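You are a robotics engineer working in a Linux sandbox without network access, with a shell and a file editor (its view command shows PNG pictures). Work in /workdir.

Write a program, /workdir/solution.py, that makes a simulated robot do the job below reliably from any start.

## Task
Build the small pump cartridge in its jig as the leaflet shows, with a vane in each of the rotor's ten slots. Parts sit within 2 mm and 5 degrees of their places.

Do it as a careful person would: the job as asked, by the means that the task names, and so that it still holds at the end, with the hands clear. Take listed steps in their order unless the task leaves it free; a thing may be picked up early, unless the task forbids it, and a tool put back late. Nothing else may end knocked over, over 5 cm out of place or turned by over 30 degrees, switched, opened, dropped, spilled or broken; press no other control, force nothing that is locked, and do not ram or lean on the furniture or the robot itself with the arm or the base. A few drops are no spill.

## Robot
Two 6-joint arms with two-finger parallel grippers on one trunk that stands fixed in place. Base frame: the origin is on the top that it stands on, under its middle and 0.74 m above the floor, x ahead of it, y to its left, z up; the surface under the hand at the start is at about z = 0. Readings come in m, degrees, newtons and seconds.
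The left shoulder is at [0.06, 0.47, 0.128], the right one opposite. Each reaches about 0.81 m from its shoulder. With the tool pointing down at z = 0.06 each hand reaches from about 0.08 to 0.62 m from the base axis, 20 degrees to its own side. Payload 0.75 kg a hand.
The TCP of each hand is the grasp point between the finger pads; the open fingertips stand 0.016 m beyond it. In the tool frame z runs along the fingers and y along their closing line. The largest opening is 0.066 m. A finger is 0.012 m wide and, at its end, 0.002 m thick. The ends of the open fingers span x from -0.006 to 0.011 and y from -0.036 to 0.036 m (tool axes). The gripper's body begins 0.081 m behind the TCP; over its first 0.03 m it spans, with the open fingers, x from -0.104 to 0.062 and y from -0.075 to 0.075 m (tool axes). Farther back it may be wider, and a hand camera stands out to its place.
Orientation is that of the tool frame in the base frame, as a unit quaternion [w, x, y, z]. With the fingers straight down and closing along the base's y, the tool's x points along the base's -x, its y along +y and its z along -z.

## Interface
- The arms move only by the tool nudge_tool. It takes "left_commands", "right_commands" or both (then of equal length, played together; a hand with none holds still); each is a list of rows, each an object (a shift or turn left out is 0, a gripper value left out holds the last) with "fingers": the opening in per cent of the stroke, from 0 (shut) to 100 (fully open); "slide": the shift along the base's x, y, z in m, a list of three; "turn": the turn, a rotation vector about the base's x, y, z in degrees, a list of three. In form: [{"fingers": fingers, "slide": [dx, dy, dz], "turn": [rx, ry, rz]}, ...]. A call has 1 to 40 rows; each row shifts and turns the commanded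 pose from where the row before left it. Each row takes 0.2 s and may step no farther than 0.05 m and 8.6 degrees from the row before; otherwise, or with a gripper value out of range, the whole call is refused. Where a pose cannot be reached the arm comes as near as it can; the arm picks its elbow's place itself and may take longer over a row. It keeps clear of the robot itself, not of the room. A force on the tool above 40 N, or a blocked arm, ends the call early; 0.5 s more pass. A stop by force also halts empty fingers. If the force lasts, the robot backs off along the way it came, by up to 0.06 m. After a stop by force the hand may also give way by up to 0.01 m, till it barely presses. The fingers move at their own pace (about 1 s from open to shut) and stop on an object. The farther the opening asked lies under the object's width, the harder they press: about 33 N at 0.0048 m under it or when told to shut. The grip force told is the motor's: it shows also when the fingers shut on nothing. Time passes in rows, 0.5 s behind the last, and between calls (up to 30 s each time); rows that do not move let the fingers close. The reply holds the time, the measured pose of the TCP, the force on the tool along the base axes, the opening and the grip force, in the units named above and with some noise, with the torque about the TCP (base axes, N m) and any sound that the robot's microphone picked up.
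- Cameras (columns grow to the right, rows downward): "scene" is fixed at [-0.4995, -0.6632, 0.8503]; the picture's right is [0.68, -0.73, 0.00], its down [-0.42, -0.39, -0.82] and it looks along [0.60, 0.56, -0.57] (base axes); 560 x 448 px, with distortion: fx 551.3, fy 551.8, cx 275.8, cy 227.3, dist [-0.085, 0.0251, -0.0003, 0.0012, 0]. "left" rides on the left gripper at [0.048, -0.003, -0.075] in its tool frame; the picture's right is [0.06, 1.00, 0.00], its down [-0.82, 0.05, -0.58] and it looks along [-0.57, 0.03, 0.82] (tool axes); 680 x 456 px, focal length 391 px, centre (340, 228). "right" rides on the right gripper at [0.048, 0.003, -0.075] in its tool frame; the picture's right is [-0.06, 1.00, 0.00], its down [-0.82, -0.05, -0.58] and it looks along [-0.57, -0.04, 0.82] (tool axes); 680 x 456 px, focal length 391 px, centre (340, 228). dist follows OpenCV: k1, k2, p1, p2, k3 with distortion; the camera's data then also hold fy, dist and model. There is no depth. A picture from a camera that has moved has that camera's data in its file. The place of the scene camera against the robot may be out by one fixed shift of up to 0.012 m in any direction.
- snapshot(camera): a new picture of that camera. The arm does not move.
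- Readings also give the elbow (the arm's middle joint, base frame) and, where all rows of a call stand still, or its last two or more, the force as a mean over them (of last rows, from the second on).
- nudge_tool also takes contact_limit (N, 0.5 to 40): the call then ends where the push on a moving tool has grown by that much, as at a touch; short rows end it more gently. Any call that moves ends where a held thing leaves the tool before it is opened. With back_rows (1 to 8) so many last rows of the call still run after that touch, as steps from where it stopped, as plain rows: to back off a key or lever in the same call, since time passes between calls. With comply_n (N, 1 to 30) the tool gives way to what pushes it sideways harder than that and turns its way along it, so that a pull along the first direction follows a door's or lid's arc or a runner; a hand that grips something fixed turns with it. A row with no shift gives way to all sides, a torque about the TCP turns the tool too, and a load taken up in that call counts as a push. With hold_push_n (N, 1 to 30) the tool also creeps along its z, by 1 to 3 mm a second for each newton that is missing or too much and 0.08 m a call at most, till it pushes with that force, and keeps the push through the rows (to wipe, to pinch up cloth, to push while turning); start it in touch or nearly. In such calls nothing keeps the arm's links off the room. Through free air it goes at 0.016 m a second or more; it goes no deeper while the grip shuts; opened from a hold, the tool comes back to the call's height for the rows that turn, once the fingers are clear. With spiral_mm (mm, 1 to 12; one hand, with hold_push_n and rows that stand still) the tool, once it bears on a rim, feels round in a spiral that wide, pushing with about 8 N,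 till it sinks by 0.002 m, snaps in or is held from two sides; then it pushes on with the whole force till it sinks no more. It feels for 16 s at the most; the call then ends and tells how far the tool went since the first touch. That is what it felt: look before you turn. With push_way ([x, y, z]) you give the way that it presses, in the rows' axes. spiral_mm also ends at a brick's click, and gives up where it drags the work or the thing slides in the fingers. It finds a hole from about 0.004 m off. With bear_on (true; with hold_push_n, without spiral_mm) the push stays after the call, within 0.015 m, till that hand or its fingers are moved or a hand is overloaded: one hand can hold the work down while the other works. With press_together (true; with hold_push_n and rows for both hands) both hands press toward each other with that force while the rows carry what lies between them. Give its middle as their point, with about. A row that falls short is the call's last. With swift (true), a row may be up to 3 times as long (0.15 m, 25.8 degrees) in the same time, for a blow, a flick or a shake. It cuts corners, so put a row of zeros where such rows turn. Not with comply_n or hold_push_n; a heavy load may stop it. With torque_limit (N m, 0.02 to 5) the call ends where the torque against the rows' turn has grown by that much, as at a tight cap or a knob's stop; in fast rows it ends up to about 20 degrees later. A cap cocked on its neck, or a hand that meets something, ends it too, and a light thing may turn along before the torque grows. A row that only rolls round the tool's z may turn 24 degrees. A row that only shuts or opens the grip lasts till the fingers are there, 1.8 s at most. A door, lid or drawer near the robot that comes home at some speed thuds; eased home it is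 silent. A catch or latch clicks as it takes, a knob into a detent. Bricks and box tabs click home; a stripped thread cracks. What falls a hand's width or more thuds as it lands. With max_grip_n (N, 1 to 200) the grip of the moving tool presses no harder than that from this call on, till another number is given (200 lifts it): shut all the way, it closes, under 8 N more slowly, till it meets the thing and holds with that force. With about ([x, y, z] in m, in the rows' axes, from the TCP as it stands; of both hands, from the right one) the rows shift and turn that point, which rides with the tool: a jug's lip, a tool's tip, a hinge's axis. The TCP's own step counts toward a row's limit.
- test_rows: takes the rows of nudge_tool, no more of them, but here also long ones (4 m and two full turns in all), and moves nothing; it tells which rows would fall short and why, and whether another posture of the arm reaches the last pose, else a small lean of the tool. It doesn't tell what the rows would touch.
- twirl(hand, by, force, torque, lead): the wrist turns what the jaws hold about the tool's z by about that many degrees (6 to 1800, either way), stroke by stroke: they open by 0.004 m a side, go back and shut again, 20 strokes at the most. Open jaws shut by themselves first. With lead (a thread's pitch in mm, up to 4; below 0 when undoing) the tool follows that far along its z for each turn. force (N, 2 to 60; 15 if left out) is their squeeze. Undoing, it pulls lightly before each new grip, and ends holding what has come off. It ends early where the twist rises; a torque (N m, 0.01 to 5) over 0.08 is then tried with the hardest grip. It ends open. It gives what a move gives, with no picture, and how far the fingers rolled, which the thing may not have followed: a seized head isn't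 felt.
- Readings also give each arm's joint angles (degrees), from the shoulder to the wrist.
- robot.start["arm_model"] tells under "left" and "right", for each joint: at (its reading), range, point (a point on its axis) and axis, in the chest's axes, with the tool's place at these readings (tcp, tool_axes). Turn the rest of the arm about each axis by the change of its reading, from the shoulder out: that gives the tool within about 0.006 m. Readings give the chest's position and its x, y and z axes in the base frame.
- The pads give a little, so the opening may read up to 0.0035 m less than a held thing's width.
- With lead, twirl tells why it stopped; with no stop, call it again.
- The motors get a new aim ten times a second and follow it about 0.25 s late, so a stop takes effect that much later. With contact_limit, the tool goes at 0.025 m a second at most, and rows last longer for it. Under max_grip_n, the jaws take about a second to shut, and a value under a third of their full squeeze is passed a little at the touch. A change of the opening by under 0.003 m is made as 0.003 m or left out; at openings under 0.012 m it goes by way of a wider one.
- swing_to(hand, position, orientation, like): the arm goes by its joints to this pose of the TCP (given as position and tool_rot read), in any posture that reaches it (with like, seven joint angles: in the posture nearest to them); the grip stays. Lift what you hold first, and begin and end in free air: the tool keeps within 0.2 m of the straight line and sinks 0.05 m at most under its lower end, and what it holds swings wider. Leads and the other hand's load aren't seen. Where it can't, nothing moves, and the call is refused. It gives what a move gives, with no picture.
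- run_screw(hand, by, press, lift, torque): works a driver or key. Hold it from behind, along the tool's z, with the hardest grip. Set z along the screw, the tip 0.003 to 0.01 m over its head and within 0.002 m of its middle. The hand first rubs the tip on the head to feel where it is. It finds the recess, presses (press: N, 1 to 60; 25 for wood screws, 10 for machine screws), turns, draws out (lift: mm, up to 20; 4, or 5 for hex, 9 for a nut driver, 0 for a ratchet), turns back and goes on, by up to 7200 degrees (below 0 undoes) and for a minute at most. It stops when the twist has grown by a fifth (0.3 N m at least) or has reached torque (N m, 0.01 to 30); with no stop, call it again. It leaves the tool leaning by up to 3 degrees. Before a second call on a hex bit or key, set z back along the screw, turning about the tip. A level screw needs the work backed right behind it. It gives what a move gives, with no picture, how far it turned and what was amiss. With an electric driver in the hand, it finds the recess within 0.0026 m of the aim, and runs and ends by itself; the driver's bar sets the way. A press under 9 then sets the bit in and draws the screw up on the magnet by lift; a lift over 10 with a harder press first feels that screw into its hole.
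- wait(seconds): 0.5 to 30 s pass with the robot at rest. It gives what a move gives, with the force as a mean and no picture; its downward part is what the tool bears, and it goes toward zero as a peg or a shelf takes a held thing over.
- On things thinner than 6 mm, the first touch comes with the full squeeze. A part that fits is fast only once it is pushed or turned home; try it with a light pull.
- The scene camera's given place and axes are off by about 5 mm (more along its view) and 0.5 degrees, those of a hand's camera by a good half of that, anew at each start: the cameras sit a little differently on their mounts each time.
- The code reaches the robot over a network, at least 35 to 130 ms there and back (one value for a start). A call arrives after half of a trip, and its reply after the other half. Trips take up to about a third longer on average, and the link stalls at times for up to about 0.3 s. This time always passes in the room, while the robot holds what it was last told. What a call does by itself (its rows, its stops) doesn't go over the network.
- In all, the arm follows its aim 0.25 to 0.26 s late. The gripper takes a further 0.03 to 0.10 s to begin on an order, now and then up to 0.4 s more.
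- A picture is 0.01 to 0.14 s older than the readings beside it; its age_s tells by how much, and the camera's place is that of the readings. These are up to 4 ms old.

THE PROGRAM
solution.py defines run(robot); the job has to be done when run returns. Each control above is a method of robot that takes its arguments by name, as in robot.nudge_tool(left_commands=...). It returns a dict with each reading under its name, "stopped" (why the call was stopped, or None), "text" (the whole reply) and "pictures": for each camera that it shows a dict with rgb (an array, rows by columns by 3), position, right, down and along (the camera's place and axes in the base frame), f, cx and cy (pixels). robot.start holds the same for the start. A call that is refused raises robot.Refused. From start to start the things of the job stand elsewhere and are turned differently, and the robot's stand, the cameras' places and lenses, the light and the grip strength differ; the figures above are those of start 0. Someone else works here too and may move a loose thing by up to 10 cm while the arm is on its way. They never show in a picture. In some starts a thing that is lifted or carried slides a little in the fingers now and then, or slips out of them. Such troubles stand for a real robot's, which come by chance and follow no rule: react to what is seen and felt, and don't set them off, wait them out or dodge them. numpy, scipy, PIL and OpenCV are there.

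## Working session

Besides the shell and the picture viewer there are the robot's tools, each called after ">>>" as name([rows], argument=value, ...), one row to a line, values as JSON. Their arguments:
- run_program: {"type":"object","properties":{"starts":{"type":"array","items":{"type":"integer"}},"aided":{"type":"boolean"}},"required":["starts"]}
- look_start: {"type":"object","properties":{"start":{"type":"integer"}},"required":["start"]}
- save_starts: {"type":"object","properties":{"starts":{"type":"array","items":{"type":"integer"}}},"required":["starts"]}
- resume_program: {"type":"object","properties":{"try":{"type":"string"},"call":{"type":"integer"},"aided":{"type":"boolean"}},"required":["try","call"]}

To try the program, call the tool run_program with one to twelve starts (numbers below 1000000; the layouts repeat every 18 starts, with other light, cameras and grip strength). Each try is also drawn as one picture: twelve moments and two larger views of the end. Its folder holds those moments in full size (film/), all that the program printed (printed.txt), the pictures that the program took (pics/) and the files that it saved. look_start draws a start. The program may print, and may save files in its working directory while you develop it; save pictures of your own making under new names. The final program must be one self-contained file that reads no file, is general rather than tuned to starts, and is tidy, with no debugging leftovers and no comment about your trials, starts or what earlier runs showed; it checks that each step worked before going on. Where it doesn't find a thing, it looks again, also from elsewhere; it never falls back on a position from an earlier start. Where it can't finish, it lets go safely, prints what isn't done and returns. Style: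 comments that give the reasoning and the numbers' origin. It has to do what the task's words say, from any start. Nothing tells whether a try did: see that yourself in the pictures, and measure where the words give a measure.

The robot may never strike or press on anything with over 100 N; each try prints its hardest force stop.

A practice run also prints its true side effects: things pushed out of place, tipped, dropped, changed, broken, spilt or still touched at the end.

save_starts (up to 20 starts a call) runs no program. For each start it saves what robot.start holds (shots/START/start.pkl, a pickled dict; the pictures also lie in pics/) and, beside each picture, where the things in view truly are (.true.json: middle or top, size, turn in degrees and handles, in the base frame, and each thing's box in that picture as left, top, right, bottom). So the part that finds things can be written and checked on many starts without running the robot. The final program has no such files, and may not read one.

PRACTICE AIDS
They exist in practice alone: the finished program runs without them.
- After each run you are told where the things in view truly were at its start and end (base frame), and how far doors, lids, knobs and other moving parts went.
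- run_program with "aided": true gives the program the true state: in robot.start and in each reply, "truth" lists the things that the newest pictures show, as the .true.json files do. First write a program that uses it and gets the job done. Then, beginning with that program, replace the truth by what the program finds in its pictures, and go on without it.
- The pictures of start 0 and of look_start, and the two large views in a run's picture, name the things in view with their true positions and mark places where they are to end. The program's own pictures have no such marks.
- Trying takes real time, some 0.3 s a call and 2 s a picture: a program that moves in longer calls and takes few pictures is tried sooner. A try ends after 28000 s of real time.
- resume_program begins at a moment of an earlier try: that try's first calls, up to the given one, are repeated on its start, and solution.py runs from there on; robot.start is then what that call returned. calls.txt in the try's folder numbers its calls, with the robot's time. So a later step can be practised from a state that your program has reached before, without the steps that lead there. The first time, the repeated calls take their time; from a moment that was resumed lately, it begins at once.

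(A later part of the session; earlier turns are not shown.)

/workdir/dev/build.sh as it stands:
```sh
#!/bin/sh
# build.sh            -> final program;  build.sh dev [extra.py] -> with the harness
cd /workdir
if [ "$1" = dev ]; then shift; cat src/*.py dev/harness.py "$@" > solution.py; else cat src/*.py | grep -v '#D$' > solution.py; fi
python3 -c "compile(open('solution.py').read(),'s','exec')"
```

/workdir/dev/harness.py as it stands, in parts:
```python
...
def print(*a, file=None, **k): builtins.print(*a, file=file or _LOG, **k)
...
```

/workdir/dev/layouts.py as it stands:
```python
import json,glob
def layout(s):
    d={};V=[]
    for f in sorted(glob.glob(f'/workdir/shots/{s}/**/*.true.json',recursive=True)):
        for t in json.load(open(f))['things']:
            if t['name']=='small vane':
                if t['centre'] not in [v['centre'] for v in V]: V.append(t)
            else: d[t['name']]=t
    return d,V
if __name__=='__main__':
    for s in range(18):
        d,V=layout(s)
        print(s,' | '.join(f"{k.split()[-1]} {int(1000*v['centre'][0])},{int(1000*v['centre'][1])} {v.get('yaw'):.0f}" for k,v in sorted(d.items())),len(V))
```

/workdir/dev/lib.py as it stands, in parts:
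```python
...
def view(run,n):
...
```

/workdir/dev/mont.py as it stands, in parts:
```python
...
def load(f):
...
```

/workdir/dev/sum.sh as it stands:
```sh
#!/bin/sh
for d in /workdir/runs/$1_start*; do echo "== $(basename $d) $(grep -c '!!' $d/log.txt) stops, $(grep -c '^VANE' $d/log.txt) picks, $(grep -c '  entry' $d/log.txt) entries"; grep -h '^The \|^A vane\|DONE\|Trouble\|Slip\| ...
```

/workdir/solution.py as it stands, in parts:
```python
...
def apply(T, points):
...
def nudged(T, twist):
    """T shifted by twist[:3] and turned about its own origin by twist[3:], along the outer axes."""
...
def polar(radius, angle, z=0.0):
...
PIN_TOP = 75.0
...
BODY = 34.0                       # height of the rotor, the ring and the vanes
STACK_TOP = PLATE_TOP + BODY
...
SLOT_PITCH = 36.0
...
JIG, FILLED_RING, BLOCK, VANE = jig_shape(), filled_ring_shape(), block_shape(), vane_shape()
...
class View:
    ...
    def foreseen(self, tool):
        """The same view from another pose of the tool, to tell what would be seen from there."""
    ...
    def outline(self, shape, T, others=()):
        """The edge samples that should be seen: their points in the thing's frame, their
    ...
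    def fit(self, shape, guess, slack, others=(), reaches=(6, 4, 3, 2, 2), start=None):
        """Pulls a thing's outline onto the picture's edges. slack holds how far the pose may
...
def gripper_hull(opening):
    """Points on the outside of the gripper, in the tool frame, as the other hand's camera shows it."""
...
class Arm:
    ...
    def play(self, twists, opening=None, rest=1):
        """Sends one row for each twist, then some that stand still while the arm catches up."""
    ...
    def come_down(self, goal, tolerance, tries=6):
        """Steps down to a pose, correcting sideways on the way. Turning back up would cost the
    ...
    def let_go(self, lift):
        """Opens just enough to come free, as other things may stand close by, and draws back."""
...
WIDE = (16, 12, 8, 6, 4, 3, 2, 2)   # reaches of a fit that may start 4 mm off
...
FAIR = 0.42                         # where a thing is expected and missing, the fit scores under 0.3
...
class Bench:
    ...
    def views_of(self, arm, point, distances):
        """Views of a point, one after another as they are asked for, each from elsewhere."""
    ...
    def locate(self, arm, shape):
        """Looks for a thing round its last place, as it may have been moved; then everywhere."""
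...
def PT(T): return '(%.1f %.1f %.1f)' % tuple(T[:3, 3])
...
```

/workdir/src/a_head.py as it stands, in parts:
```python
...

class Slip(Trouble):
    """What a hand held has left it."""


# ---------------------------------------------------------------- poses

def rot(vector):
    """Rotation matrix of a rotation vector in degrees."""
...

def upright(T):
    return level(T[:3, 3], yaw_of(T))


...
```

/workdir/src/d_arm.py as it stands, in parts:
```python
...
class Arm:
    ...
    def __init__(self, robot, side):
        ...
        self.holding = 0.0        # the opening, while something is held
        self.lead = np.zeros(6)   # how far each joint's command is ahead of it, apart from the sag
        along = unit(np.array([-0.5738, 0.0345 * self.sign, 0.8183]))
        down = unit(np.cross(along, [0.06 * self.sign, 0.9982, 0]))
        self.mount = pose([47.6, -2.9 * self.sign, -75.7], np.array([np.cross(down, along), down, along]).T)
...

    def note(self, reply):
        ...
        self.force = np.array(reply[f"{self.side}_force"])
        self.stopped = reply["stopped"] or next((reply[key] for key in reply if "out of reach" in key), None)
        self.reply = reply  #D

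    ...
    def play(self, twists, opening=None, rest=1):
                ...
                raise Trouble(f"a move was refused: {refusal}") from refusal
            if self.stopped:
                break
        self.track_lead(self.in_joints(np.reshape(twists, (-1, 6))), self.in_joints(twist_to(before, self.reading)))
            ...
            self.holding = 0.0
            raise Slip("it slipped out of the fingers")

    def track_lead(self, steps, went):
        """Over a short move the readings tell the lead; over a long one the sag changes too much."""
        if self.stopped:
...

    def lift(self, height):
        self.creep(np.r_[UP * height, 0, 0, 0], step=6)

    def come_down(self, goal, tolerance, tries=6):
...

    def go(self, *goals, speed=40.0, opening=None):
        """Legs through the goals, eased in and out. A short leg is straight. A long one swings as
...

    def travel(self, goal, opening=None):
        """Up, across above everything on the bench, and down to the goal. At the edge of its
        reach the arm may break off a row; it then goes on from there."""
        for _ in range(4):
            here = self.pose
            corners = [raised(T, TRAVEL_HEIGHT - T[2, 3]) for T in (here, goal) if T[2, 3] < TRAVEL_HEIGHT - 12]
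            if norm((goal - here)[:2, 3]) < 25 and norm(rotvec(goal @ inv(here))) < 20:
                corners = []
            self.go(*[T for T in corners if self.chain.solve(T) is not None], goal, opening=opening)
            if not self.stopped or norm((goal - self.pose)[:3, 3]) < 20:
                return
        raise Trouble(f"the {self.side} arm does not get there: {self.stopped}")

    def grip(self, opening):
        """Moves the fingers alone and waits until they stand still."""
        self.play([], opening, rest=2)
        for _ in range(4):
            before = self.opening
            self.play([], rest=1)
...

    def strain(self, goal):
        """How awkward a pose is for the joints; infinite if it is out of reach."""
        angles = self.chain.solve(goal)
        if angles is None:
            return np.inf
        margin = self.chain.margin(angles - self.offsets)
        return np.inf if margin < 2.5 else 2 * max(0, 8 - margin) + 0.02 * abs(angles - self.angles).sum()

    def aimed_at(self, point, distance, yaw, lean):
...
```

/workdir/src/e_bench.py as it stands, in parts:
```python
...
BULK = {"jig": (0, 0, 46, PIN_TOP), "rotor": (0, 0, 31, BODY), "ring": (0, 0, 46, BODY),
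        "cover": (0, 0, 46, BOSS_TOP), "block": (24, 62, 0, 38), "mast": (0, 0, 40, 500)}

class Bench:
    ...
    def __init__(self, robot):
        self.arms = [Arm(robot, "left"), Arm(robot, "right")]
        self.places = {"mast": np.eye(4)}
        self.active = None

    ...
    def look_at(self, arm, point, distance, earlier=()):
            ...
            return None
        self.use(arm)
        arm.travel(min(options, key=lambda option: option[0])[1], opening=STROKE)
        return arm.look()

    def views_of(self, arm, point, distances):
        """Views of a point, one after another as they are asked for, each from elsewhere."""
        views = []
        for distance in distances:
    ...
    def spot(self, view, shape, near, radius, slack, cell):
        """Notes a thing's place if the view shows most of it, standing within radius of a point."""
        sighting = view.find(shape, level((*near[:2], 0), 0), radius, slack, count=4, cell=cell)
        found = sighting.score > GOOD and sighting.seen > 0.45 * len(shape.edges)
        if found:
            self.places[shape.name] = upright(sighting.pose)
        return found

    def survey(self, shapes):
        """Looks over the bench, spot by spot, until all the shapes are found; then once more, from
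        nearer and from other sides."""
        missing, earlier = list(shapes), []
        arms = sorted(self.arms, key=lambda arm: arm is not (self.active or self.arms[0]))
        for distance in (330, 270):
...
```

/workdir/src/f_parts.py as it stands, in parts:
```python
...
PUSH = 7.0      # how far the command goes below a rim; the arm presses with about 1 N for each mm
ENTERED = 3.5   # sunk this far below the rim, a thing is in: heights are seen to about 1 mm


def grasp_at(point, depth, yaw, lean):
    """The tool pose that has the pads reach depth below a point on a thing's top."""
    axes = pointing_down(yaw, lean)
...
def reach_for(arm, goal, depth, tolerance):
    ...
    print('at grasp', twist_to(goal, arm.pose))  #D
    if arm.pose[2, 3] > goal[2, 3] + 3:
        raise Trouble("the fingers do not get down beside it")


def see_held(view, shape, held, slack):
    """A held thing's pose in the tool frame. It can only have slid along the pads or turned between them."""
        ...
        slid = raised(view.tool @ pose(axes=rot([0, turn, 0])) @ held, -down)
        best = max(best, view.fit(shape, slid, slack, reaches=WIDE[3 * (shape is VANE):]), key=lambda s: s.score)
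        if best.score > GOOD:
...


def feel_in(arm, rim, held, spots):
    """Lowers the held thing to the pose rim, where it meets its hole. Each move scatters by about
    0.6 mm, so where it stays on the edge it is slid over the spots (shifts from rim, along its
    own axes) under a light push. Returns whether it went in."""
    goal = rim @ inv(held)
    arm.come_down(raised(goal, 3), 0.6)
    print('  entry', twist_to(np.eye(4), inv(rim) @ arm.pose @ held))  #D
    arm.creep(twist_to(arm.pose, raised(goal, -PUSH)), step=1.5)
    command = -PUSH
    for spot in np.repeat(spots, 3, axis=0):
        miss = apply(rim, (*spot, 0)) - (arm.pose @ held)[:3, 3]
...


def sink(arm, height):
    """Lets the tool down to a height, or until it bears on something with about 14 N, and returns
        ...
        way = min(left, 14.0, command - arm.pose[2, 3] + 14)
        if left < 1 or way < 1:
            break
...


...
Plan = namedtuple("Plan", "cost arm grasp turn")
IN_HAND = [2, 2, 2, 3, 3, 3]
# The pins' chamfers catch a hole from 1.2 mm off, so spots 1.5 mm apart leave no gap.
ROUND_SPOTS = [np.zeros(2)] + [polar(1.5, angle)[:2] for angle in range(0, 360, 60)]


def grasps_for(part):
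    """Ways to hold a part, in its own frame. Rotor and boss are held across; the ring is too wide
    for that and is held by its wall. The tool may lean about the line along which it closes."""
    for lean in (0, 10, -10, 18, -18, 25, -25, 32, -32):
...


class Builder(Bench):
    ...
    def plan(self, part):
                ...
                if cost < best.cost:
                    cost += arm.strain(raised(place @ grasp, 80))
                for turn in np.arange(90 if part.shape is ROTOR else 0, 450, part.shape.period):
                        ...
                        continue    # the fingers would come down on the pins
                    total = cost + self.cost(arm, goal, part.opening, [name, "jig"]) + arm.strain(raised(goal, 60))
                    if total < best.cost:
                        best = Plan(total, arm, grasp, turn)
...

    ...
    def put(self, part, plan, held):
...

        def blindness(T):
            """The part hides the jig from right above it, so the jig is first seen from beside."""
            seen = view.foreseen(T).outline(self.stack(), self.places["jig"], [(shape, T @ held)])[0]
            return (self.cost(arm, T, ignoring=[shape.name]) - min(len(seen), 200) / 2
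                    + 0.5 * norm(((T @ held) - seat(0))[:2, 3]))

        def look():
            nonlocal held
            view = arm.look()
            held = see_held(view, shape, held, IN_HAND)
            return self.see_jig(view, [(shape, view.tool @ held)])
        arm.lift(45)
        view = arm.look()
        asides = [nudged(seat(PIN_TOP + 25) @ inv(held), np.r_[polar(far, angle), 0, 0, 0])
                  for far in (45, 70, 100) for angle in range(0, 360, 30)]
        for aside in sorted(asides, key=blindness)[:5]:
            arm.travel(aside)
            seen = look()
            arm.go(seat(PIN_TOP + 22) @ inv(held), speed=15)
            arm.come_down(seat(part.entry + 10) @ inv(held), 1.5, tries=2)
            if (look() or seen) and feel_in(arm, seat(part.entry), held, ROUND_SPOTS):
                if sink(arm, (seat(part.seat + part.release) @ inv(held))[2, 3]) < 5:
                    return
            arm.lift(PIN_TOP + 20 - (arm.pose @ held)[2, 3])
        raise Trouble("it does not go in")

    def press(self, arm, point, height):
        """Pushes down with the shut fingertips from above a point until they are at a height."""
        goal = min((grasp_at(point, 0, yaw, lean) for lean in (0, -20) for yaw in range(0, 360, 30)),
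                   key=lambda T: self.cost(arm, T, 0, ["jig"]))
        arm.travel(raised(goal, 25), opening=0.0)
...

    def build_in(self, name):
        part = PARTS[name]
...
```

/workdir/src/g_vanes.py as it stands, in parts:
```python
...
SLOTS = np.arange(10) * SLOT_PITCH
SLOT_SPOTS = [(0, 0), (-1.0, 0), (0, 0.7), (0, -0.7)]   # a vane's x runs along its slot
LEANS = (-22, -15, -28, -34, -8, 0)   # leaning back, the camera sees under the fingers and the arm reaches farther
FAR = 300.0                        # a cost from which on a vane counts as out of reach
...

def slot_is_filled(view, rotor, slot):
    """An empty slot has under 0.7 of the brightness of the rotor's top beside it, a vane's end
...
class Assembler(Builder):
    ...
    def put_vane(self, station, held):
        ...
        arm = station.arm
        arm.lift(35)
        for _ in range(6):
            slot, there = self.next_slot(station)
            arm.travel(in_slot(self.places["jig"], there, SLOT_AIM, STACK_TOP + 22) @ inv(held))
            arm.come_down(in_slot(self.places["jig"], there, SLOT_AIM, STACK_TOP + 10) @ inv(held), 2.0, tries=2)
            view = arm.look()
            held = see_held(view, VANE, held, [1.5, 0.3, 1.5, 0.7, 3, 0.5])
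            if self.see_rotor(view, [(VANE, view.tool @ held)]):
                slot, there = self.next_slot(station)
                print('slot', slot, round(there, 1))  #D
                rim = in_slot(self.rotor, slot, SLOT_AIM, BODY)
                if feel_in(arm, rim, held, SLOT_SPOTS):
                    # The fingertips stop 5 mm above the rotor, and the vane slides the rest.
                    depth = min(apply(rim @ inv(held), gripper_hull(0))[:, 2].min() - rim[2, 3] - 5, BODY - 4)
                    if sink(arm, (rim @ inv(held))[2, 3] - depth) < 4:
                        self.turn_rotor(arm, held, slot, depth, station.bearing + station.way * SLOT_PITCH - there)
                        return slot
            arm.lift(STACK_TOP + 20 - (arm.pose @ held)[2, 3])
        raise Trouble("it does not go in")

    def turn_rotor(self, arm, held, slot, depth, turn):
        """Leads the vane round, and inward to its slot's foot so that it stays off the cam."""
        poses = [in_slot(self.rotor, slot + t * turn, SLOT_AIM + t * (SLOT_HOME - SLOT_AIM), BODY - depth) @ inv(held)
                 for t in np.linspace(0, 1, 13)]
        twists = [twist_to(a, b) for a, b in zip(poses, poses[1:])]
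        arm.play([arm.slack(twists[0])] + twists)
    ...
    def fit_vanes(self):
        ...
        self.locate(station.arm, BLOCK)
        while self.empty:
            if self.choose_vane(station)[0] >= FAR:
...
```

View /workdir/runs/021_start8/film.png

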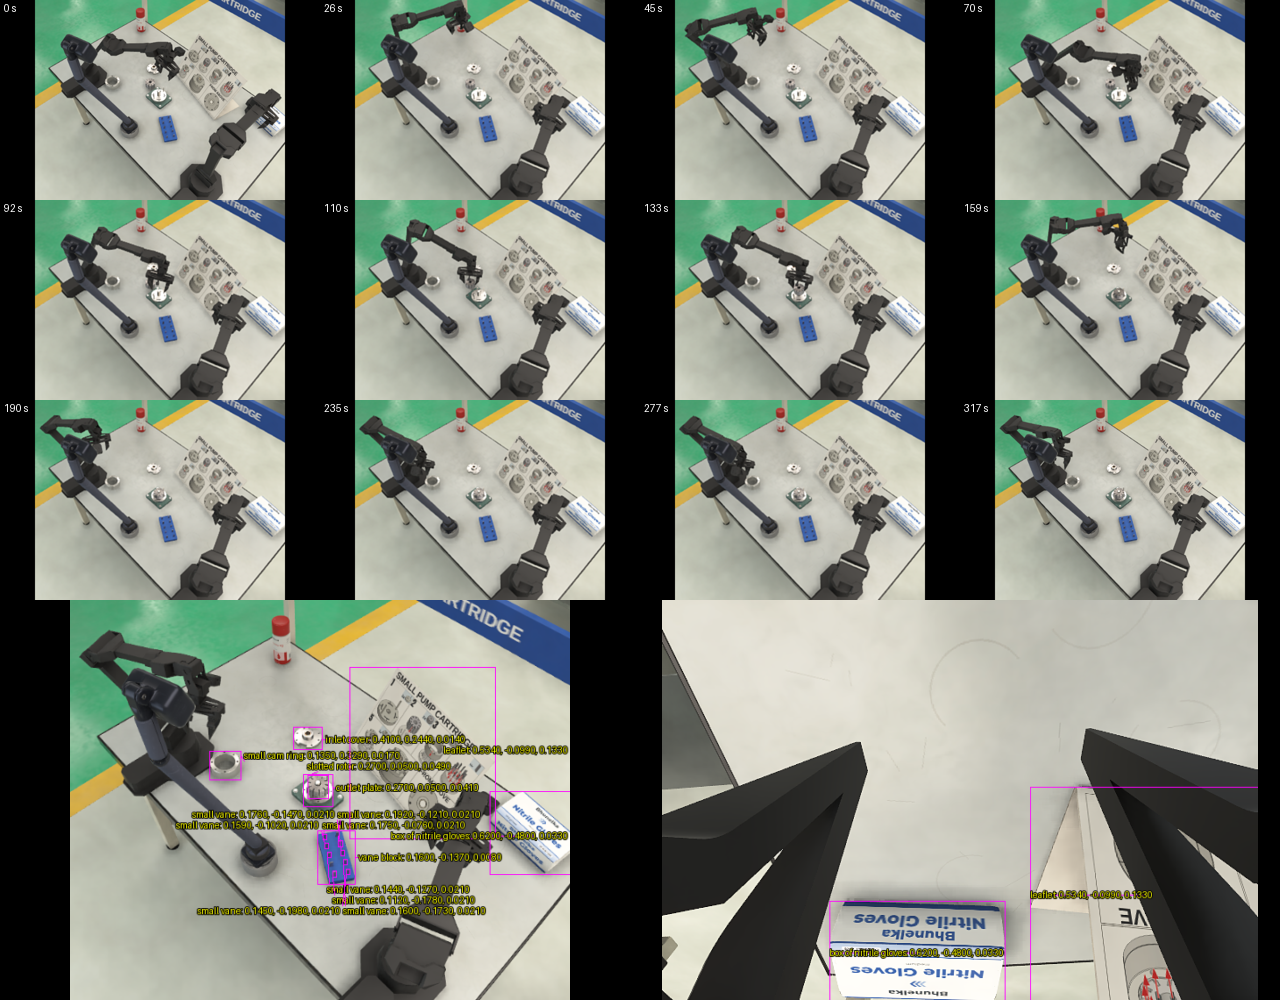

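```bash
cd /workdir && grep -H 'left the tool\|heard' runs/*/log.txt | cut -c1-190 | sed 's/; the commanded pose is now the measured one//' | head -40; for s in 1 2 3 7 9 11 12 15 10; do echo "s$s: $(grep '^held' runs/021_start$s/log.txt | head -4 | tr '\n' ' ')"; done | cut -c1-260
```

```text
runs/021_start10/log.txt: !! t124.3 right stopped in row 4 (right hand): the held thing left the tool {} (320.3 -65.9 156.2)
runs/022_start10/log.txt: !! t337.9 left stopped in row 4 (left hand): the held thing left the tool {'heard': 'thud'} (229.6 53.7 210.3)
runs/023_start4/log.txt: !! t391.8 right stopped in row 18 (right hand): the held thing left the tool {} (356.0 -21.5 71.4)
runs/023_start4/log.txt: !! t393.3 right stopped in row 5 (right hand): the held thing left the tool {} (359.8 -21.7 78.4)
s1: held [ 0.29  0.35 -0.56  0.42  0.37 -0.12] held [-0.12  0.04 -0.06  0.09 -0.01 -0.06] held [ 0.33  0.89 -0.99  0.9  -0.03  1.28] held [-0.3   0.47  0.58  0.2   0.34 -0.1 ] 
s2: held [-1.58 -0.59 -0.32 -0.74  0.34  1.61] held [-0.09 -0.04 -0.05 -0.02  0.05 -0.02] held [-2.19  1.09 -2.38  3.02  0.91 -2.38] held [-0.05  0.08 -0.    0.11  0.07 -0.04] 
s3: held [-0.24  0.72 -0.53  0.64  0.3  -0.44] held [ 0.1   0.02 -0.12 -0.29 -0.22  0.14] held [ 0.9   0.27 -1.34  1.3  -0.29  0.95] held [-0.12  0.17  0.05  0.21  0.19  0.02] 
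s7: held [-0.27  0.03 -0.73  0.01  0.47  0.01] held [ 0.09 -0.05 -0.03 -0.11 -0.18 -0.  ] held [-1.4   0.29 -0.27 -0.72  0.08  1.36] held [-0.1  -0.02  0.11 -0.01  0.18 -0.03] 
s9: held [ 0.48  0.24 -0.34  0.14 -0.46  0.  ] held [-0.09 -0.06 -0.12 -0.17 -0.12  0.21] held [-0.24 -1.05 -1.06 -1.52 -0.1   0.63] held [-0.07 -0.09  0.02 -0.13  0.09 -0.  ] 
s11: held [ 0.05  1.47 -0.48  0.18  0.19 -0.4 ] held [-0.09 -0.   -0.13 -0.06  0.07  0.01] held [ 0.34  0.01 -0.51 -0.57  0.26  0.03] held [ 0.16 -0.04 -0.03 -0.11 -0.25  0.91] 
s12: held [-0.06 -0.08 -0.72 -0.23 -0.27 -0.47] held [-0.03  0.01  0.07  0.01  0.04 -0.08] held [-2.08 -1.31 -2.86 -3.82  2.45  2.01] held [ 0.08  0.06 -0.24 -0.07 -0.06 -0.18] 
s15: held [-0.69 -0.48 -0.8   0.36  1.3   0.68] held [-0.04 -0.02 -0.07 -0.01 -0.03 -0.02] held [-0.51  0.16 -0.9   0.79 -0.12 -0.21] held [ 0.31  0.28  0.16  0.07 -0.44  0.06] 
s10: held [ 0.18  1.18 -1.39  0.26 -1.    0.9 ] held [ 0.03 -0.03 -0.13 -0.04 -0.33  0.18] held [-2.35  0.73 -1.91  1.7   2.7  -1.02] held [-4.4  -0.97  0.72 -2.15  5.77 -2.42] 
```

```bash
cd /workdir && dev/sum.sh 021 | grep '=='; awk '/^VANE/{c++} c==2' runs/021_start15/log.txt | cut -c1-130 | head -75
```

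```text
== 021_start1 0 stops, 10 picks, 17 entries
== 021_start10 7 stops, 0 picks, 3 entries
== 021_start11 0 stops, 10 picks, 13 entries
== 021_start12 0 stops, 10 picks, 13 entries
== 021_start15 0 stops, 8 picks, 17 entries
== 021_start16 8 stops, 0 picks, 0 entries
== 021_start2 2 stops, 10 picks, 13 entries
== 021_start3 0 stops, 10 picks, 13 entries
== 021_start4 26 stops, 0 picks, 0 entries
== 021_start7 0 stops, 10 picks, 13 entries
== 021_start8 73 stops, 0 picks, 1 entries
== 021_start9 3 stops, 10 picks, 13 entries
VANE 4 side 180 lean -22
 v38 find block (357.0 -133.3 6.9 y18.3 t0.9) sc 0.84 n91
 v38 fit vane (320.4 -82.3 10.7 y-162.8 t0.9) sc 0.68 n92
at grasp [-0.7  -0.31  1.15  0.04  0.29  0.62]
 v39 fit vane (267.0 16.4 83.4 y68.9 t1.9) sc 0.61 n71
held [-0.09 -0.17  0.72 -0.4   1.09 -0.23]
 v39 fit jig (275.6 42.9 6.9 y-1.3 t0.5) sc 0.63 n227
 v39 find rotor (275.7 43.0 39.2 y33.5 t0.2) sc 0.67 n169
slot 216.0 -109.2
  entry [ 0.64 -0.46  4.56 -0.11  0.21  0.  ]
  feel [0. 0.] [ 0.6   0.03 -7.03 -0.26 -0.23  0.24] [-0.1  1.2  3.9]
  sink 12.3 12.3 (266.0 17.0 107.9) [-0.1  1.2  3.9]
  sink 0.9 0.0 (265.7 16.6 96.6) [0.9 1.  3.2]
turned [-2.16  2.95 -0.58  1.62  1.88  0.11] [ -6.8 -11.4  -0.5]
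turned [ 0.1   1.5  -2.43  1.69  1.96  0.19] [ -6.6 -10.2  -0.3]
 v40 fit jig (276.4 43.4 6.6 y-0.7 t0.4) sc 0.57 n234
 v40 find rotor (276.3 43.0 39.7 y65.9 t0.4) sc 0.62 n159
   slot 216.0 91 62
```

```bash
cd /workdir && awk '/^VANE/{c++} c==7' runs/021_start15/log.txt | grep -v 'fit jig\|find rotor' | cut -c1-110 | head -70; python3 - <<'E'
import glob,re,numpy as np
n=0;first=0;L=[]
for f in sorted(glob.glob('/workdir/runs/021_start*/log.txt')):
    t=open(f).read()
    for blk in t.split('\nVANE')[1:]:
        blk=blk.split('EMPTY')[0]
        e=blk.split('  entry')
        if len(e)<2: continue
        k=e[1].count('feel');h=re.search(r'held \[(.*?)\]',blk)[1]
        L.append((f[14:25],k,len(e)-1,h,e[1].split(']')[0]))
print(len(L),sum(l[1]==1 for l in L))
for l in L:
    if l[1]>1: print(l)
E
```

```text
VANE 1 side 0 lean -22
 v57 find block (357.5 -134.9 5.1 y18.0 t0.5) sc 0.75 n197
 v57 fit vane (348.3 -169.4 8.9 y16.9 t0.4) sc 0.61 n82
at grasp [-0.32 -1.27 -1.96 -0.27  0.18  0.24]
 v58 fit vane (264.4 19.0 81.9 y67.5 t1.4) sc 0.54 n61
 v58 fit vane (262.6 13.6 82.9 y67.7 t9.6) sc 0.39 n69
 v58 fit vane (266.4 23.7 82.1 y67.3 t8.4) sc 0.65 n56
held [ 5.82  0.31  0.57 -0.33 -8.65 -0.25]
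 v58 find jig (276.1 43.5 6.8 y1.3 t0.4) sc 0.53 n209
slot 36.0 -114.5
  entry [-0.2  -0.43 -0.88 -0.06 -0.12  0.  ]
  feel [0. 0.] [ 1.65 -0.14 -1.49 -0.04 -0.69  0.36] [1.1 2.5 9. ]
  feel [0. 0.] [ 2.89 -0.05 -1.66 -0.01 -2.19  0.26] [ 4.1  6.5 12.1]
  feel [0. 0.] [ 3.31 -0.09 -1.63 -0.12 -3.22  0.42] [ 4.2  7.6 11.4]
  feel [-1.  0.] [ 3.4  -0.21 -1.91 -0.06 -3.8   0.37] [ 4.2  8.1 10.6]
  feel [-1.  0.] [ 2.96  0.   -1.81 -0.09 -4.05  0.55] [ 4.8  9.8 11.6]
  feel [-1.  0.] [ 2.39  0.43 -1.62 -0.06 -4.22  0.63] [ 4.5 10.6 10.6]
  feel [0.  0.7] [ 1.13  0.18 -1.43 -0.09 -4.47  0.64] [ 5.4 10.3 10.8]
  feel [0.  0.7] [ 0.59  0.42 -1.31 -0.13 -4.57  0.49] [ 4.7 10.4 10.2]
  feel [0.  0.7] [ 0.38  0.34 -1.29 -0.28 -4.6   0.47] [ 4.8  8.9 11.2]
  feel [ 0.  -0.7] [-0.26  0.56 -1.52 -0.02 -4.65  0.41] [ 4.8 10.9 10.2]
  feel [ 0.  -0.7] [-0.64  0.45 -1.49  0.28 -4.57  0.61] [-0.9  0.9  8.1]
  feel [ 0.  -0.7] [-1.58  0.2  -1.16 -0.09 -4.05  0.57] [-2.2 -3.6  5.9]
 v59 fit vane (265.0 17.5 82.3 y66.8 t0.9) sc 0.59 n53
held [-0.18 -0.14  0.01  0.42 -0.3  -0.  ]
 v59 find jig (275.8 42.8 7.1 y1.2 t0.6) sc 0.54 n210
slot 36.0 -113.0
  entry [-0.18  0.47  1.54  0.28  0.37 -0.5 ]
  feel [0. 0.] [ 2.22  0.14 -3.33  0.05 -0.47  0.34] [ 2.3  6.  11.4]
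  feel [0. 0.] [ 4.93  0.12 -4.16 -0.16 -2.52  0.32] [ 3.5  7.7 14.4]
  sink 14.1 14.1 (266.2 18.2 109.0) [ 3.5  7.7 14.4]
  sink 11.1 0.1 (267.6 21.8 106.1) [ 3.   8.6 18.7]
  sink 9.8 -2.9 (268.0 23.2 104.8) [ 4.6  9.8 18.4]
  sink 9.3 -4.2 (268.2 23.7 104.3) [ 2.6  9.4 18.6]
 v60 fit vane (268.0 15.7 84.3 y68.4 t0.4) sc 0.55 n54
 v60 fit vane (265.8 11.3 84.9 y68.4 t9.0) sc 0.47 n63
 v60 fit vane (270.2 21.3 85.4 y68.5 t7.3) sc 0.45 n42
 v60 fit vane (264.0 5.7 87.4 y68.4 t19.1) sc 0.58 n66
held [-11.27  -0.45   2.79  -0.67  18.44  -0.07]
 v60 find jig (275.7 42.4 6.6 y1.1 t0.8) sc 0.53 n208
slot 36.0 -113.8
  entry [ 0.18  0.53  4.3   0.39 -0.01 -0.13]
  feel [0. 0.] [ 0.25 -0.6  -3.95 -0.13 -0.42  0.4 ] [1.3 1.2 5.8]
  sink 11.8 11.8 (264.8 14.3 107.5) [1.3 1.2 5.8]
  sink 3.2 0.0 (265.6 17.2 98.9) [2.9 4.6 4.5]
  sink -0.6 -3.2 (265.7 17.4 95.1) [2.7 4.2 5. ]
turned [ 0.85  1.97 -2.18  1.42  1.13  0.33] [-5.9 -8.3  4.7]
turned [ 1.12  0.46 -3.12  1.24  1.24  0.11] [-5.7 -9.5  5. ]
 v61 find jig (276.9 43.4 7.1 y-0.5 t0.4) sc 0.55 n243
   slot 36.0 86 65
78 64
('021_start1/', 12, 1, '-5.28  0.18  0.8  -0.08  8.46  0.04', ' [-1.15  0.14  1.89 -0.01  0.3  -0.  ')
('021_start1/', 5, 1, '-0.14  0.35 -0.11  0.29 -0.96 -0.16', ' [0.35 2.01 0.88 0.41 0.   0.44')
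('021_start1/', 7, 2, '-10.51   0.01   0.    -1.08  15.93   0.04', ' [-0.5  -0.11  3.03 -0.01 -0.   -0.31')
('021_start1/', 11, 4, '-11.1    0.63   1.02  -0.05  15.88  -0.04', ' [ 0.47 -0.26  4.07 -0.06 -0.11 -0.09')
('021_start11', 5, 1, '-1.4   0.02  0.47 -0.04  1.35 -0.04', ' [-0.07  0.51  3.06  0.06 -0.16 -0.05')
('021_start11', 2, 1, ' 0.6   0.04 -0.04 -0.03 -2.6   0.06', ' [ 0.09 -0.25  4.38 -0.1   0.27  0.18')
('021_start12', 2, 1, '-0.44  0.18  0.13  0.18  0.64 -0.01', ' [-0.09 -0.18  3.69  0.09 -0.04 -0.2 ')
('021_start12', 2, 1, ' 0.32  0.49  0.09  0.58 -2.23 -0.03', ' [-0.06 -1.64  0.64 -0.57 -0.09  0.04')
('021_start12', 5, 1, '-0.2   0.06  0.31  0.07 -1.42  0.03', ' [-0.    0.48  4.51  0.27 -0.28 -0.46')
('021_start15', 4, 1, ' 1.32  0.32 -0.09 -0.02 -1.58 -0.27', ' [-0.51 -0.23  2.34  0.12  0.24  0.22')
('021_start15', 12, 3, ' 5.82  0.31  0.57 -0.33 -8.65 -0.25', ' [-0.2  -0.43 -0.88 -0.06 -0.12  0.  ')
('021_start15', 12, 2, '-4.65  0.25  1.39 -0.52  7.3   0.1 ', ' [-0.28 -0.17  3.66  0.04  0.06  0.04')
('021_start3/', 2, 1, ' 0.01  0.05  0.46  0.17 -1.29 -0.01', ' [ 0.73  0.52  2.92 -0.12 -0.16 -0.01')
('021_start9/', 5, 1, '-1.29  0.    0.61 -0.13  0.15 -0.09', ' [-2.01 -0.83 -1.39  0.04 -0.03 -0.11')
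```

```bash
cd /workdir && mkdir -p old && cp -r src old/src_021 && python3 - <<'E'
import re
def sub(f,a,b,cnt=1):
    s=open(f).read(); assert s.count(a)>=1,(f,a); open(f,'w').write(s.replace(a,b,cnt))
f='src/a_head.py'
sub(f,'''class Slip(Trouble):
    """What a hand held has left it."""
''','''class Slip(Trouble):
    """What a hand held has left it."""


class Halt(Trouble):
    """A move was ended by force. The command then falls back to where the arm is, and a loaded arm sags."""
''')
sub(f,'''def upright(T):''','''def at_height(T, height):
    return raised(T, height - T[2, 3])


def upright(T):''')
f='src/d_arm.py'
sub(f,'''        self.lead = np.zeros(6)   # how far each joint's command is ahead of it, apart from the sag
''','''        self.lead = np.zeros(6)   # how far each joint's command is ahead of it, apart from the sag
        self.shunned = []         # poses that it failed to get to
''')
sub(f,'''        self.stopped = reply["stopped"] or next((reply[key] for key in reply if "out of reach" in key), None)
''','''        self.halted = reply["stopped"]
        self.stopped = self.halted or next((reply[key] for key in reply if "out of reach" in key), None)
''')
sub(f,'''            raise Slip("it slipped out of the fingers")
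''','''            raise Slip("it slipped out of the fingers")
        if self.halted:
            raise Halt(self.halted)
''')
sub(f,'''        if self.stopped:
            self.lead = np.zeros(6)''','''        if self.stopped:
            self.lead = np.zeros(6)''')
sub(f,'''    def lift(self, height):
        self.creep(np.r_[UP * height, 0, 0, 0], step=6)
''','''    def lift(self, height):
        self.creep(np.r_[UP * max(height, 0), 0, 0, 0], step=6)
''')
sub(f,'''    def go(self, *goals, speed=40.0, opening=None):''','''    def go(self, *goals, speed=35.0, opening=None):''')
sub(f,'''        """Up, across above everything on the bench, and down to the goal. At the edge of its
        reach the arm may break off a row; it then goes on from there."""
        for _ in range(4):
            here = self.pose
            corners = [raised(T, TRAVEL_HEIGHT - T[2, 3]) for T in (here, goal) if T[2, 3] < TRAVEL_HEIGHT - 12]
            if norm((goal - here)[:2, 3]) < 25 and norm(rotvec(goal @ inv(here))) < 20:
                corners = []
            self.go(*[T for T in corners if self.chain.solve(T) is not None], goal, opening=opening)
            if not self.stopped or norm((goal - self.pose)[:3, 3]) < 20:
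                return
        raise Trouble(f"the {self.side} arm does not get there: {self.stopped}")
''','''        """Up, across above everything on the bench, and down to the goal. At the edge of its
        reach the arm may break off a row; it then goes on from there."""
        for _ in range(4):
            here = self.pose
            corners = [at_height(T, TRAVEL_HEIGHT) for T in (here, goal) if T[2, 3] < TRAVEL_HEIGHT - 12]
            if norm((goal - here)[:2, 3]) < 25 and norm(rotvec(goal @ inv(here))) < 20:
                corners = []
            try:
                self.go(*[T for T in corners if self.chain.solve(T) is not None], goal, opening=opening)
            except Halt:
                self.lift(TRAVEL_HEIGHT - self.pose[2, 3])
                continue
            if not self.stopped or norm((goal - self.pose)[:3, 3]) < 20:
                return
        self.shunned.append(goal)
        raise Trouble(f"the {self.side} arm does not get there")
''')
sub(f,'''    def strain(self, goal):
        """How awkward a pose is for the joints; infinite if it is out of reach."""
        angles = self.chain.solve(goal)
        if angles is None:
            return np.inf
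        margin = self.chain.margin(angles - self.offsets)
        return np.inf if margin < 2.5 else 2 * max(0, 8 - margin) + 0.02 * abs(angles - self.angles).sum()
''','''    def strain(self, goal, heavy=False):
        """How awkward a pose is for the joints; infinite if it is out of reach. With the elbow bent
        by under 50 degrees and a heavy part in the hand, friction alone reads as the 40 N that end a move."""
        angles = self.chain.solve(goal)
        margin = 0 if angles is None else self.chain.margin(angles - self.offsets)
        if margin < 2.5:
            return np.inf
        failures = sum(norm(twist_to(T, goal) * [1, 1, 0.3, 1, 1, 1]) < 30 for T in self.shunned)
        return (2 * max(0, 8 - margin) + 0.02 * abs(angles - self.angles).sum()
                + 0.12 * heavy * max(0, 70 - angles[2]) ** 2 + 80 * failures)
''')
f='src/e_bench.py'
sub(f,'''"mast": (0, 0, 40, 500)}''','''"mast": (0, 0, 40, 500),
        "left base": (0, 0, 60, 180), "right base": (0, 0, 60, 180)}''')
sub(f,'''        self.places = {"mast": np.eye(4)}
''','''        self.places = {f"{arm.side} base": at_height(pose(arm.chain.shoulder), 0) for arm in self.arms}
        self.places["mast"] = np.eye(4)
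''')
sub(f,'''        self.use(arm)
        arm.travel(min(options, key=lambda option: option[0])[1], opening=STROKE)
        return arm.look()
''','''        self.use(arm)
        try:
            arm.travel(min(options, key=lambda option: option[0])[1], opening=STROKE)
        except Trouble:
            return None
        return arm.look()
''')
sub(f,'''        """Notes a thing's place if the view shows most of it, standing within radius of a point."""
        sighting = view.find(shape, level((*near[:2], 0), 0), radius, slack, count=4, cell=cell)
        found = sighting.score > GOOD and sighting.seen > 0.45 * len(shape.edges)
        if found:
            self.places[shape.name] = upright(sighting.pose)
        return found
''','''        """Notes a thing's place if the view shows most of it, standing within radius of a point.
        Ring, cover and plate share their outline and holes, so it must also fit better than those."""
        sighting = view.find(shape, level((*near[:2], 0), 0), radius, slack, count=4, cell=cell)
        if sighting.score < GOOD or sighting.seen < 0.45 * len(shape.edges):
            return False
        if shape is RING or shape is COVER:
            for twin in (JIG, COVER if shape is RING else RING):
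                if view.find(twin, at_height(upright(sighting.pose), 0), 50, slack, cell=cell).score > sighting.score:
                    return False
        self.places[shape.name] = upright(sighting.pose)
        return True
''')
f='src/f_parts.py'
sub(f,'''    if arm.pose[2, 3] > goal[2, 3] + 3:
        raise''','''    if arm.pose[2, 3] > goal[2, 3] + 3:
        arm.shunned.append(goal)
        raise''')
sub(f,'''                    cost += arm.strain(raised(place @ grasp, 80))''','''                    cost += arm.strain(at_height(place @ grasp, TRAVEL_HEIGHT), heavy=True)''')
sub(f,'''                    total = cost + self.cost(arm, goal, part.opening, [name, "jig"]) + arm.strain(raised(goal, 60))
''','''                    total = (cost + self.cost(arm, goal, part.opening, [name, "jig"])
                             + arm.strain(at_height(goal, TRAVEL_HEIGHT), heavy=True))
''')
E
cat > dev/t3.py <<'E'
from lib import *
from layouts import layout
class R: start=pickle.load(open('/workdir/shots/0/start.pkl','rb'))
JIGS={4:(270,0),10:(220,-50),16:(170,0)}
def bench(s,cls=None):
    d,V=layout(s);b=(cls or Builder)(R);b.active=b.arms[0]
    for k,n in(('jig','outlet plate'),('rotor','slotted rotor'),('ring','small cam ring'),('cover','inlet cover'),('block','vane block')):
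        if n in d: b.places[k]=level(np.r_[d[n]['centre'][:2],0]*1000,d[n]['yaw']+(0 if k=='rotor' else 90))
    if s in JIGS: b.places['jig']=level((*JIGS[s],0),0)
    if s==16: b.places['block']=level((79,-150,0),6)
    return b
def desc(b,p):
    pl=b.plan(p)
    if pl.arm is None: return p.shape.name+' NONE'
    G=b.places[p.shape.name]@pl.grasp;H=b.places['jig']@level(UP*p.seat,pl.turn)@pl.grasp
    q=[pl.arm.chain.solve(at_height(T,150)) for T in(G,H)]
    return '%s %s c%3.0f lean%3.0f el %3.0f %3.0f'%(p.shape.name,pl.arm.side[0],pl.cost,np.degrees(np.arcsin(-G[2,0])),q[0][2],q[1][2])
def one(s):
    b=bench(s);out=[];t=time.time()
    for n,p in PARTS.items():
        out.append(desc(b,p));del b.places[n]
    return '%2d '%s+' | '.join(out)+' %.1fs'%(time.time()-t)
if __name__=='__main__':
  from multiprocessing import Pool
  for l in Pool(6).map(one,range(18)): print(l)
E
nproc; cd dev; OMP_NUM_THREADS=1 python3 t3.py
```

```text
2
 0 rotor l c  7 lean  0 el  94  73 | ring l c 24 lean-25 el 123  71 | cover l c 36 lean-18 el  68  85 9.3s
 1 rotor l c 63 lean  0 el  89  73 | ring l c 13 lean  0 el 134  84 | cover l c 30 lean  0 el  81  73 3.6s
 2 rotor l c 30 lean-32 el 123  75 | ring l c 43 lean  0 el 106 106 | cover l c 10 lean  0 el 123  97 6.4s
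 3 rotor l c 10 lean  0 el 130 103 | ring l c 11 lean  0 el 118  94 | cover l c 13 lean  0 el  96 103 4.1s
 4 rotor r c 50 lean 18 el  69  74 | ring l c  8 lean  0 el 113  70 | cover l c 34 lean 18 el  96  75 7.4s
 5 rotor l c 29 lean-32 el 128  72 | ring l c 10 lean  0 el 121  88 | cover l c 10 lean  0 el 116  97 4.7s
 6 rotor l c  7 lean  0 el  97  72 | ring l c  9 lean  0 el 130  84 | cover l c 42 lean  0 el  76  72 2.9s
 7 rotor l c 10 lean  0 el 124  97 | ring l c 15 lean  0 el 112  92 | cover l c 27 lean 18 el  71  83 5.8s
 8 rotor l c  7 lean  0 el  95  73 | ring l c 11 lean  0 el 141  82 | cover l c 39 lean  0 el  89  72 3.1s
 9 rotor l c 32 lean  0 el  80  97 | ring l c 13 lean  0 el 118  90 | cover l c 19 lean-18 el 118  96 5.1s
10 rotor r c 11 lean  0 el  72  79 | ring l c 45 lean-32 el 127  58 | cover l c 22 lean 18 el  86  66 11.8s
11 rotor l c 10 lean  0 el 134  97 | ring l c 13 lean  0 el 127  88 | cover l c 41 lean  0 el  69  97 3.6s
12 rotor l c 11 lean  0 el 118  97 | ring l c 25 lean-18 el 113  77 | cover l c 27 lean-10 el  68  94 8.9s
13 rotor l c 30 lean-32 el 109  72 | ring l c 11 lean  0 el 122  84 | cover l c 60 lean  0 el  87  73 4.5s
14 rotor l c 12 lean  0 el  88  92 | ring l c 11 lean  0 el 119 101 | cover l c 39 lean-32 el 123  63 5.6s
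15 rotor l c 26 lean-18 el  89  70 | ring l c 11 lean  0 el 117  84 | cover l c 42 lean  0 el  96  72 4.7s
16 rotor l c 20 lean-18 el  76  72 | ring l c 21 lean-18 el 111  76 | cover l c 16 lean-18 el  88  69 7.6s
17 rotor l c  8 lean  0 el 128  73 | ring l c 15 lean-18 el  94  74 | cover l c 15 lean  0 el  91  73 3.0s
```

```bash
cd /workdir && python3 - <<'E'
def sub(f,a,b,cnt=1):
    s=open(f).read(); assert s.count(a)>=1,(f,a); open(f,'w').write(s.replace(a,b,cnt))
def between(f,a,b,new):
    s=open(f).read(); i=s.index(a); j=s.index(b,i) if b else len(s); open(f,'w').write(s[:i]+new+s[j:])
f='src/f_parts.py'
sub(f,"view.fit(shape, slid, slack, reaches=WIDE[3 * (shape is VANE):])","view.fit(shape, slid, IN_HAND, reaches=WIDE)")
sub(f,"def see_held(view, shape, held, slack):","def see_held(view, shape, held):")
sub(f,"IN_HAND = [2, 2, 2, 3, 3, 3]\n","")
sub(f,"heights are seen to about 1 mm\n","""heights are seen to about 1 mm
IN_HAND = [2, 2, 2, 3, 3, 3]
# The pins' chamfers catch a hole from 1.2 mm off, so spots 1.5 mm apart leave no gap.
SPOTS = [np.zeros(2)] + [polar(1.5, angle)[:2] for angle in range(0, 360, 60)]
""")
between(f,"# The pins' chamfers catch a hole from 1.2 mm off, so spots 1.5 mm apart leave no gap.\nROUND","\n\ndef grasps_for","")
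sub(f,'''def feel_in(arm, rim, held, spots):
    """Lowers the held thing to the pose rim, where it meets its hole. Each move scatters by about
    0.6 mm, so where it stays on the edge it is slid over the spots (shifts from rim, along its
    own axes) under a light push. Returns whether it went in."""
    goal = rim @ inv(held)
    arm.come_down(raised(goal, 3), 0.6)
    print('  entry', twist_to(np.eye(4), inv(rim) @ arm.pose @ held))  #D
    arm.creep(twist_to(arm.pose, raised(goal, -PUSH)), step=1.5)
    command = -PUSH
    for spot in np.repeat(spots, 3, axis=0):''','''def touch_down(arm, goal):
    """Lines up just above the pose at which a held thing meets its hole, and pushes lightly past it."""
    arm.come_down(raised(goal, 3), 0.6)
    print('  entry', twist_to(goal, arm.pose))  #D
    arm.creep(twist_to(arm.pose, raised(goal, -PUSH)), step=1.5)


def feel_in(arm, rim, held):
    """Lowers a held part to the pose rim, where it meets the pins or the shaft. Each move scatters
    by about 0.6 mm, so where it stays on them it is slid round under a light push. Returns whether
    it went in."""
    touch_down(arm, rim @ inv(held))
    command = -PUSH
    for spot in np.repeat(SPOTS, 3, axis=0):''')
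between(f,"def sink(","        if left < 1",'''def sink(arm, height, push=2 * PUSH, command=np.inf):
    """Lets the tool down to a height, or until it bears on something with about push newtons, and
    returns how far it stays above. A slight rocking keeps a close fit from wedging."""
    command = min(command, arm.pose[2, 3])
    for attempt in range(8):
        left = arm.pose[2, 3] - height
        print('  sink', round(left, 1), round(command - height, 1), PT(arm.pose), arm.force)  #D
        way = min(left, push, command - arm.pose[2, 3] + push)
''')
between(f,"        def blindness(T):","    def press(",'''        def blindness(T):
            """The part hides the jig from right above it, so the jig is first seen from beside."""
            seen = view.foreseen(T).outline(self.stack(), self.places["jig"], [(shape, T @ held)])[0]
            return (self.cost(arm, T, ignoring=[shape.name]) + arm.strain(T, heavy=True) - min(len(seen), 200) / 2
                    + 0.5 * norm(((T @ held) - seat(0))[:2, 3]))

        def look():
            nonlocal held
            view = arm.look()
            held = see_held(view, shape, held)
            return self.see_jig(view, [(shape, view.tool @ held)])
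        view = arm.look()
        asides = sorted((nudged(seat(PIN_TOP + 25) @ inv(held), np.r_[polar(far, angle), 0, 0, 0])
                         for far in (45, 70, 100) for angle in range(0, 360, 30)), key=blindness)
        arm.lift(45)
        for aside in asides[:5]:
            try:
                arm.travel(aside)
                seen = look()
                arm.go(seat(PIN_TOP + 22) @ inv(held), speed=15)
                arm.come_down(seat(part.entry + 10) @ inv(held), 1.5, tries=2)
                if (look() or seen) and feel_in(arm, seat(part.entry), held):
                    if sink(arm, (seat(part.seat + part.release) @ inv(held))[2, 3]) < 5:
                        return
            except Halt:
                arm.play([])
            arm.lift(PIN_TOP + 20 - (arm.pose @ held)[2, 3])
        raise Trouble("it does not go in")

''')
between(f,"    def build_in(",None,'''    def put_back(self, arm, source):
        """Sets a held thing down where it was taken, or failing that where the hand is."""
        try:
            arm.travel(raised(source, 25))
        finally:
            while arm.pose[2, 3] > source[2, 3] + 30 and sink(arm, arm.pose[2, 3] - 25) < 10:
                pass
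            sink(arm, source[2, 3])

    def attempt(self, part):
        """One go at bringing a part to the jig. Its place is noted wherever it leaves the hand."""
        plan, held = self.take(part)
        source = plan.arm.pose
        try:
            self.put(part, plan, held)
        except Trouble:
            if plan.arm.holding:
                plan.arm.shunned.append(source)
                self.put_back(plan.arm, source)
            raise
        finally:
            self.places[part.shape.name] = at_height(upright(plan.arm.pose @ held), 0)

    def build_in(self, name):
        for _ in range(8):
            try:
                self.attempt(PARTS[name])
            except Trouble as trouble:
                print(f"The {name}: {trouble}.")
            self.active.let_go(45)
            if norm((self.places[name] - self.places["jig"])[:2, 3]) < 30 and self.sits(PARTS[name]):
                del self.places[name]
                return
        raise Trouble(f"the {name} could not be built in")
''')
f='src/g_vanes.py'
sub(f,"SLOT_SPOTS = [(0, 0), (-1.0, 0), (0, 0.7), (0, -0.7)]   # a vane's x runs along its slot\n",
'''# Its camera sees a held vane edge on, and so cannot tell whether it has turned between the pads.
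# Where it does not go in, its end is taken to lie off by these amounts in turn; a slot has 4 mm to spare.
GUESSES = (0, 0, -2.5, 2.5, 0, -5.5, 5.5, -2.5, 2.5, -8.5, 8.5)
''')
sub(f,'''def slot_is_filled(''','''def slide_in(arm, goal, depth):
    """Lowers a held vane by depth past the pose at which it meets an opening. The push is too light
    to turn it between the pads, so it has gone in if the hand gets down."""
    touch_down(arm, goal)
    return sink(arm, goal[2, 3] - depth, PUSH, goal[2, 3] - PUSH) < 4


def slot_is_filled(''')
between(f,"        arm.lift(35)\n","    def turn_rotor",'''        arm.lift(35)
        for guess in GUESSES:
            slot, there = self.next_slot(station)
            hover = in_slot(self.places["jig"], there, SLOT_AIM, STACK_TOP + 10) @ inv(held)
            if norm(twist_to(arm.pose, hover)) > 20:
                arm.travel(raised(hover, 12))
            arm.come_down(hover, 2.0, tries=2)
            view = arm.look()
            vane = view.fit(VANE, view.tool @ held, [0.03, 0.4, 0.03, 0.7, 0.05, 0.5])
            print('held', guess, twist_to(np.eye(4), inv(view.tool @ held) @ vane.pose))  #D
            seen = inv(view.tool) @ vane.pose if vane.score > FAIR else held
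            if self.see_rotor(view, [(VANE, view.tool @ seen)]):
                slot, there = self.next_slot(station)
                print('slot', slot, round(there, 1))  #D
                seen = seen @ pose([guess, 0, 0])
                goal = in_slot(self.rotor, slot, SLOT_AIM, BODY) @ inv(seen)
                # The fingertips stop 5 mm above the rotor, and the vane slides the rest.
                depth = apply(goal, gripper_hull(0))[:, 2].min() - (goal @ seen)[2, 3] - 5
                if slide_in(arm, goal, depth):
                    self.turn_rotor(arm, seen, slot, depth, station.bearing + station.way * SLOT_PITCH - there)
                    return slot
            arm.lift(STACK_TOP + 14 - (arm.pose @ held)[2, 3])
        raise Trouble("it does not go in")

''')
between(f,"        while self.empty:",None,'''        for _ in range(30):
            if not self.empty or not self.stock:
                break
            try:
                if self.choose_vane(station)[0] >= FAR:
                    station = self.choose_station()
                self.ready(station.arm)
                self.fit_vane(station)
            except Trouble as trouble:
                print(f"A vane: {trouble}.")
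                where = self.active.pose[:3, 3]
                self.active.let_go(40)
                for view in self.views_of(self.active, where * [1, 1, 0], (250, 250)):
                    pass
                self.count_slots(station.arm)
                self.locate(station.arm, BLOCK)
        self.count_slots(station.arm)
        print('EMPTY', self.empty)  #D
''')
E
sed -i 's/grep -h .^The /grep -h '"'"'left the tool\\|EMPTY\\|^The /' dev/sum.sh; cat dev/sum.sh; dev/build.sh dev dev/x7.py && python3 -m pyflakes solution.py 2>&1 | head
```

```text
#!/bin/sh
for d in /workdir/runs/$1_start*; do echo "== $(basename $d) $(grep -c '!!' $d/log.txt) stops, $(grep -c '^VANE' $d/log.txt) picks, $(grep -c '  entry' $d/log.txt) entries"; grep -h 'left the tool\|EMPTY\|^The \|^A vane\|DONE\|Trouble\|Slip\|Error\|Stopped\|STATION' $d/log.txt | grep -v 'raise ' | cut -c1-150 | uniq -c | cut -c6-; done
python3.13: No module named pyflakes
```

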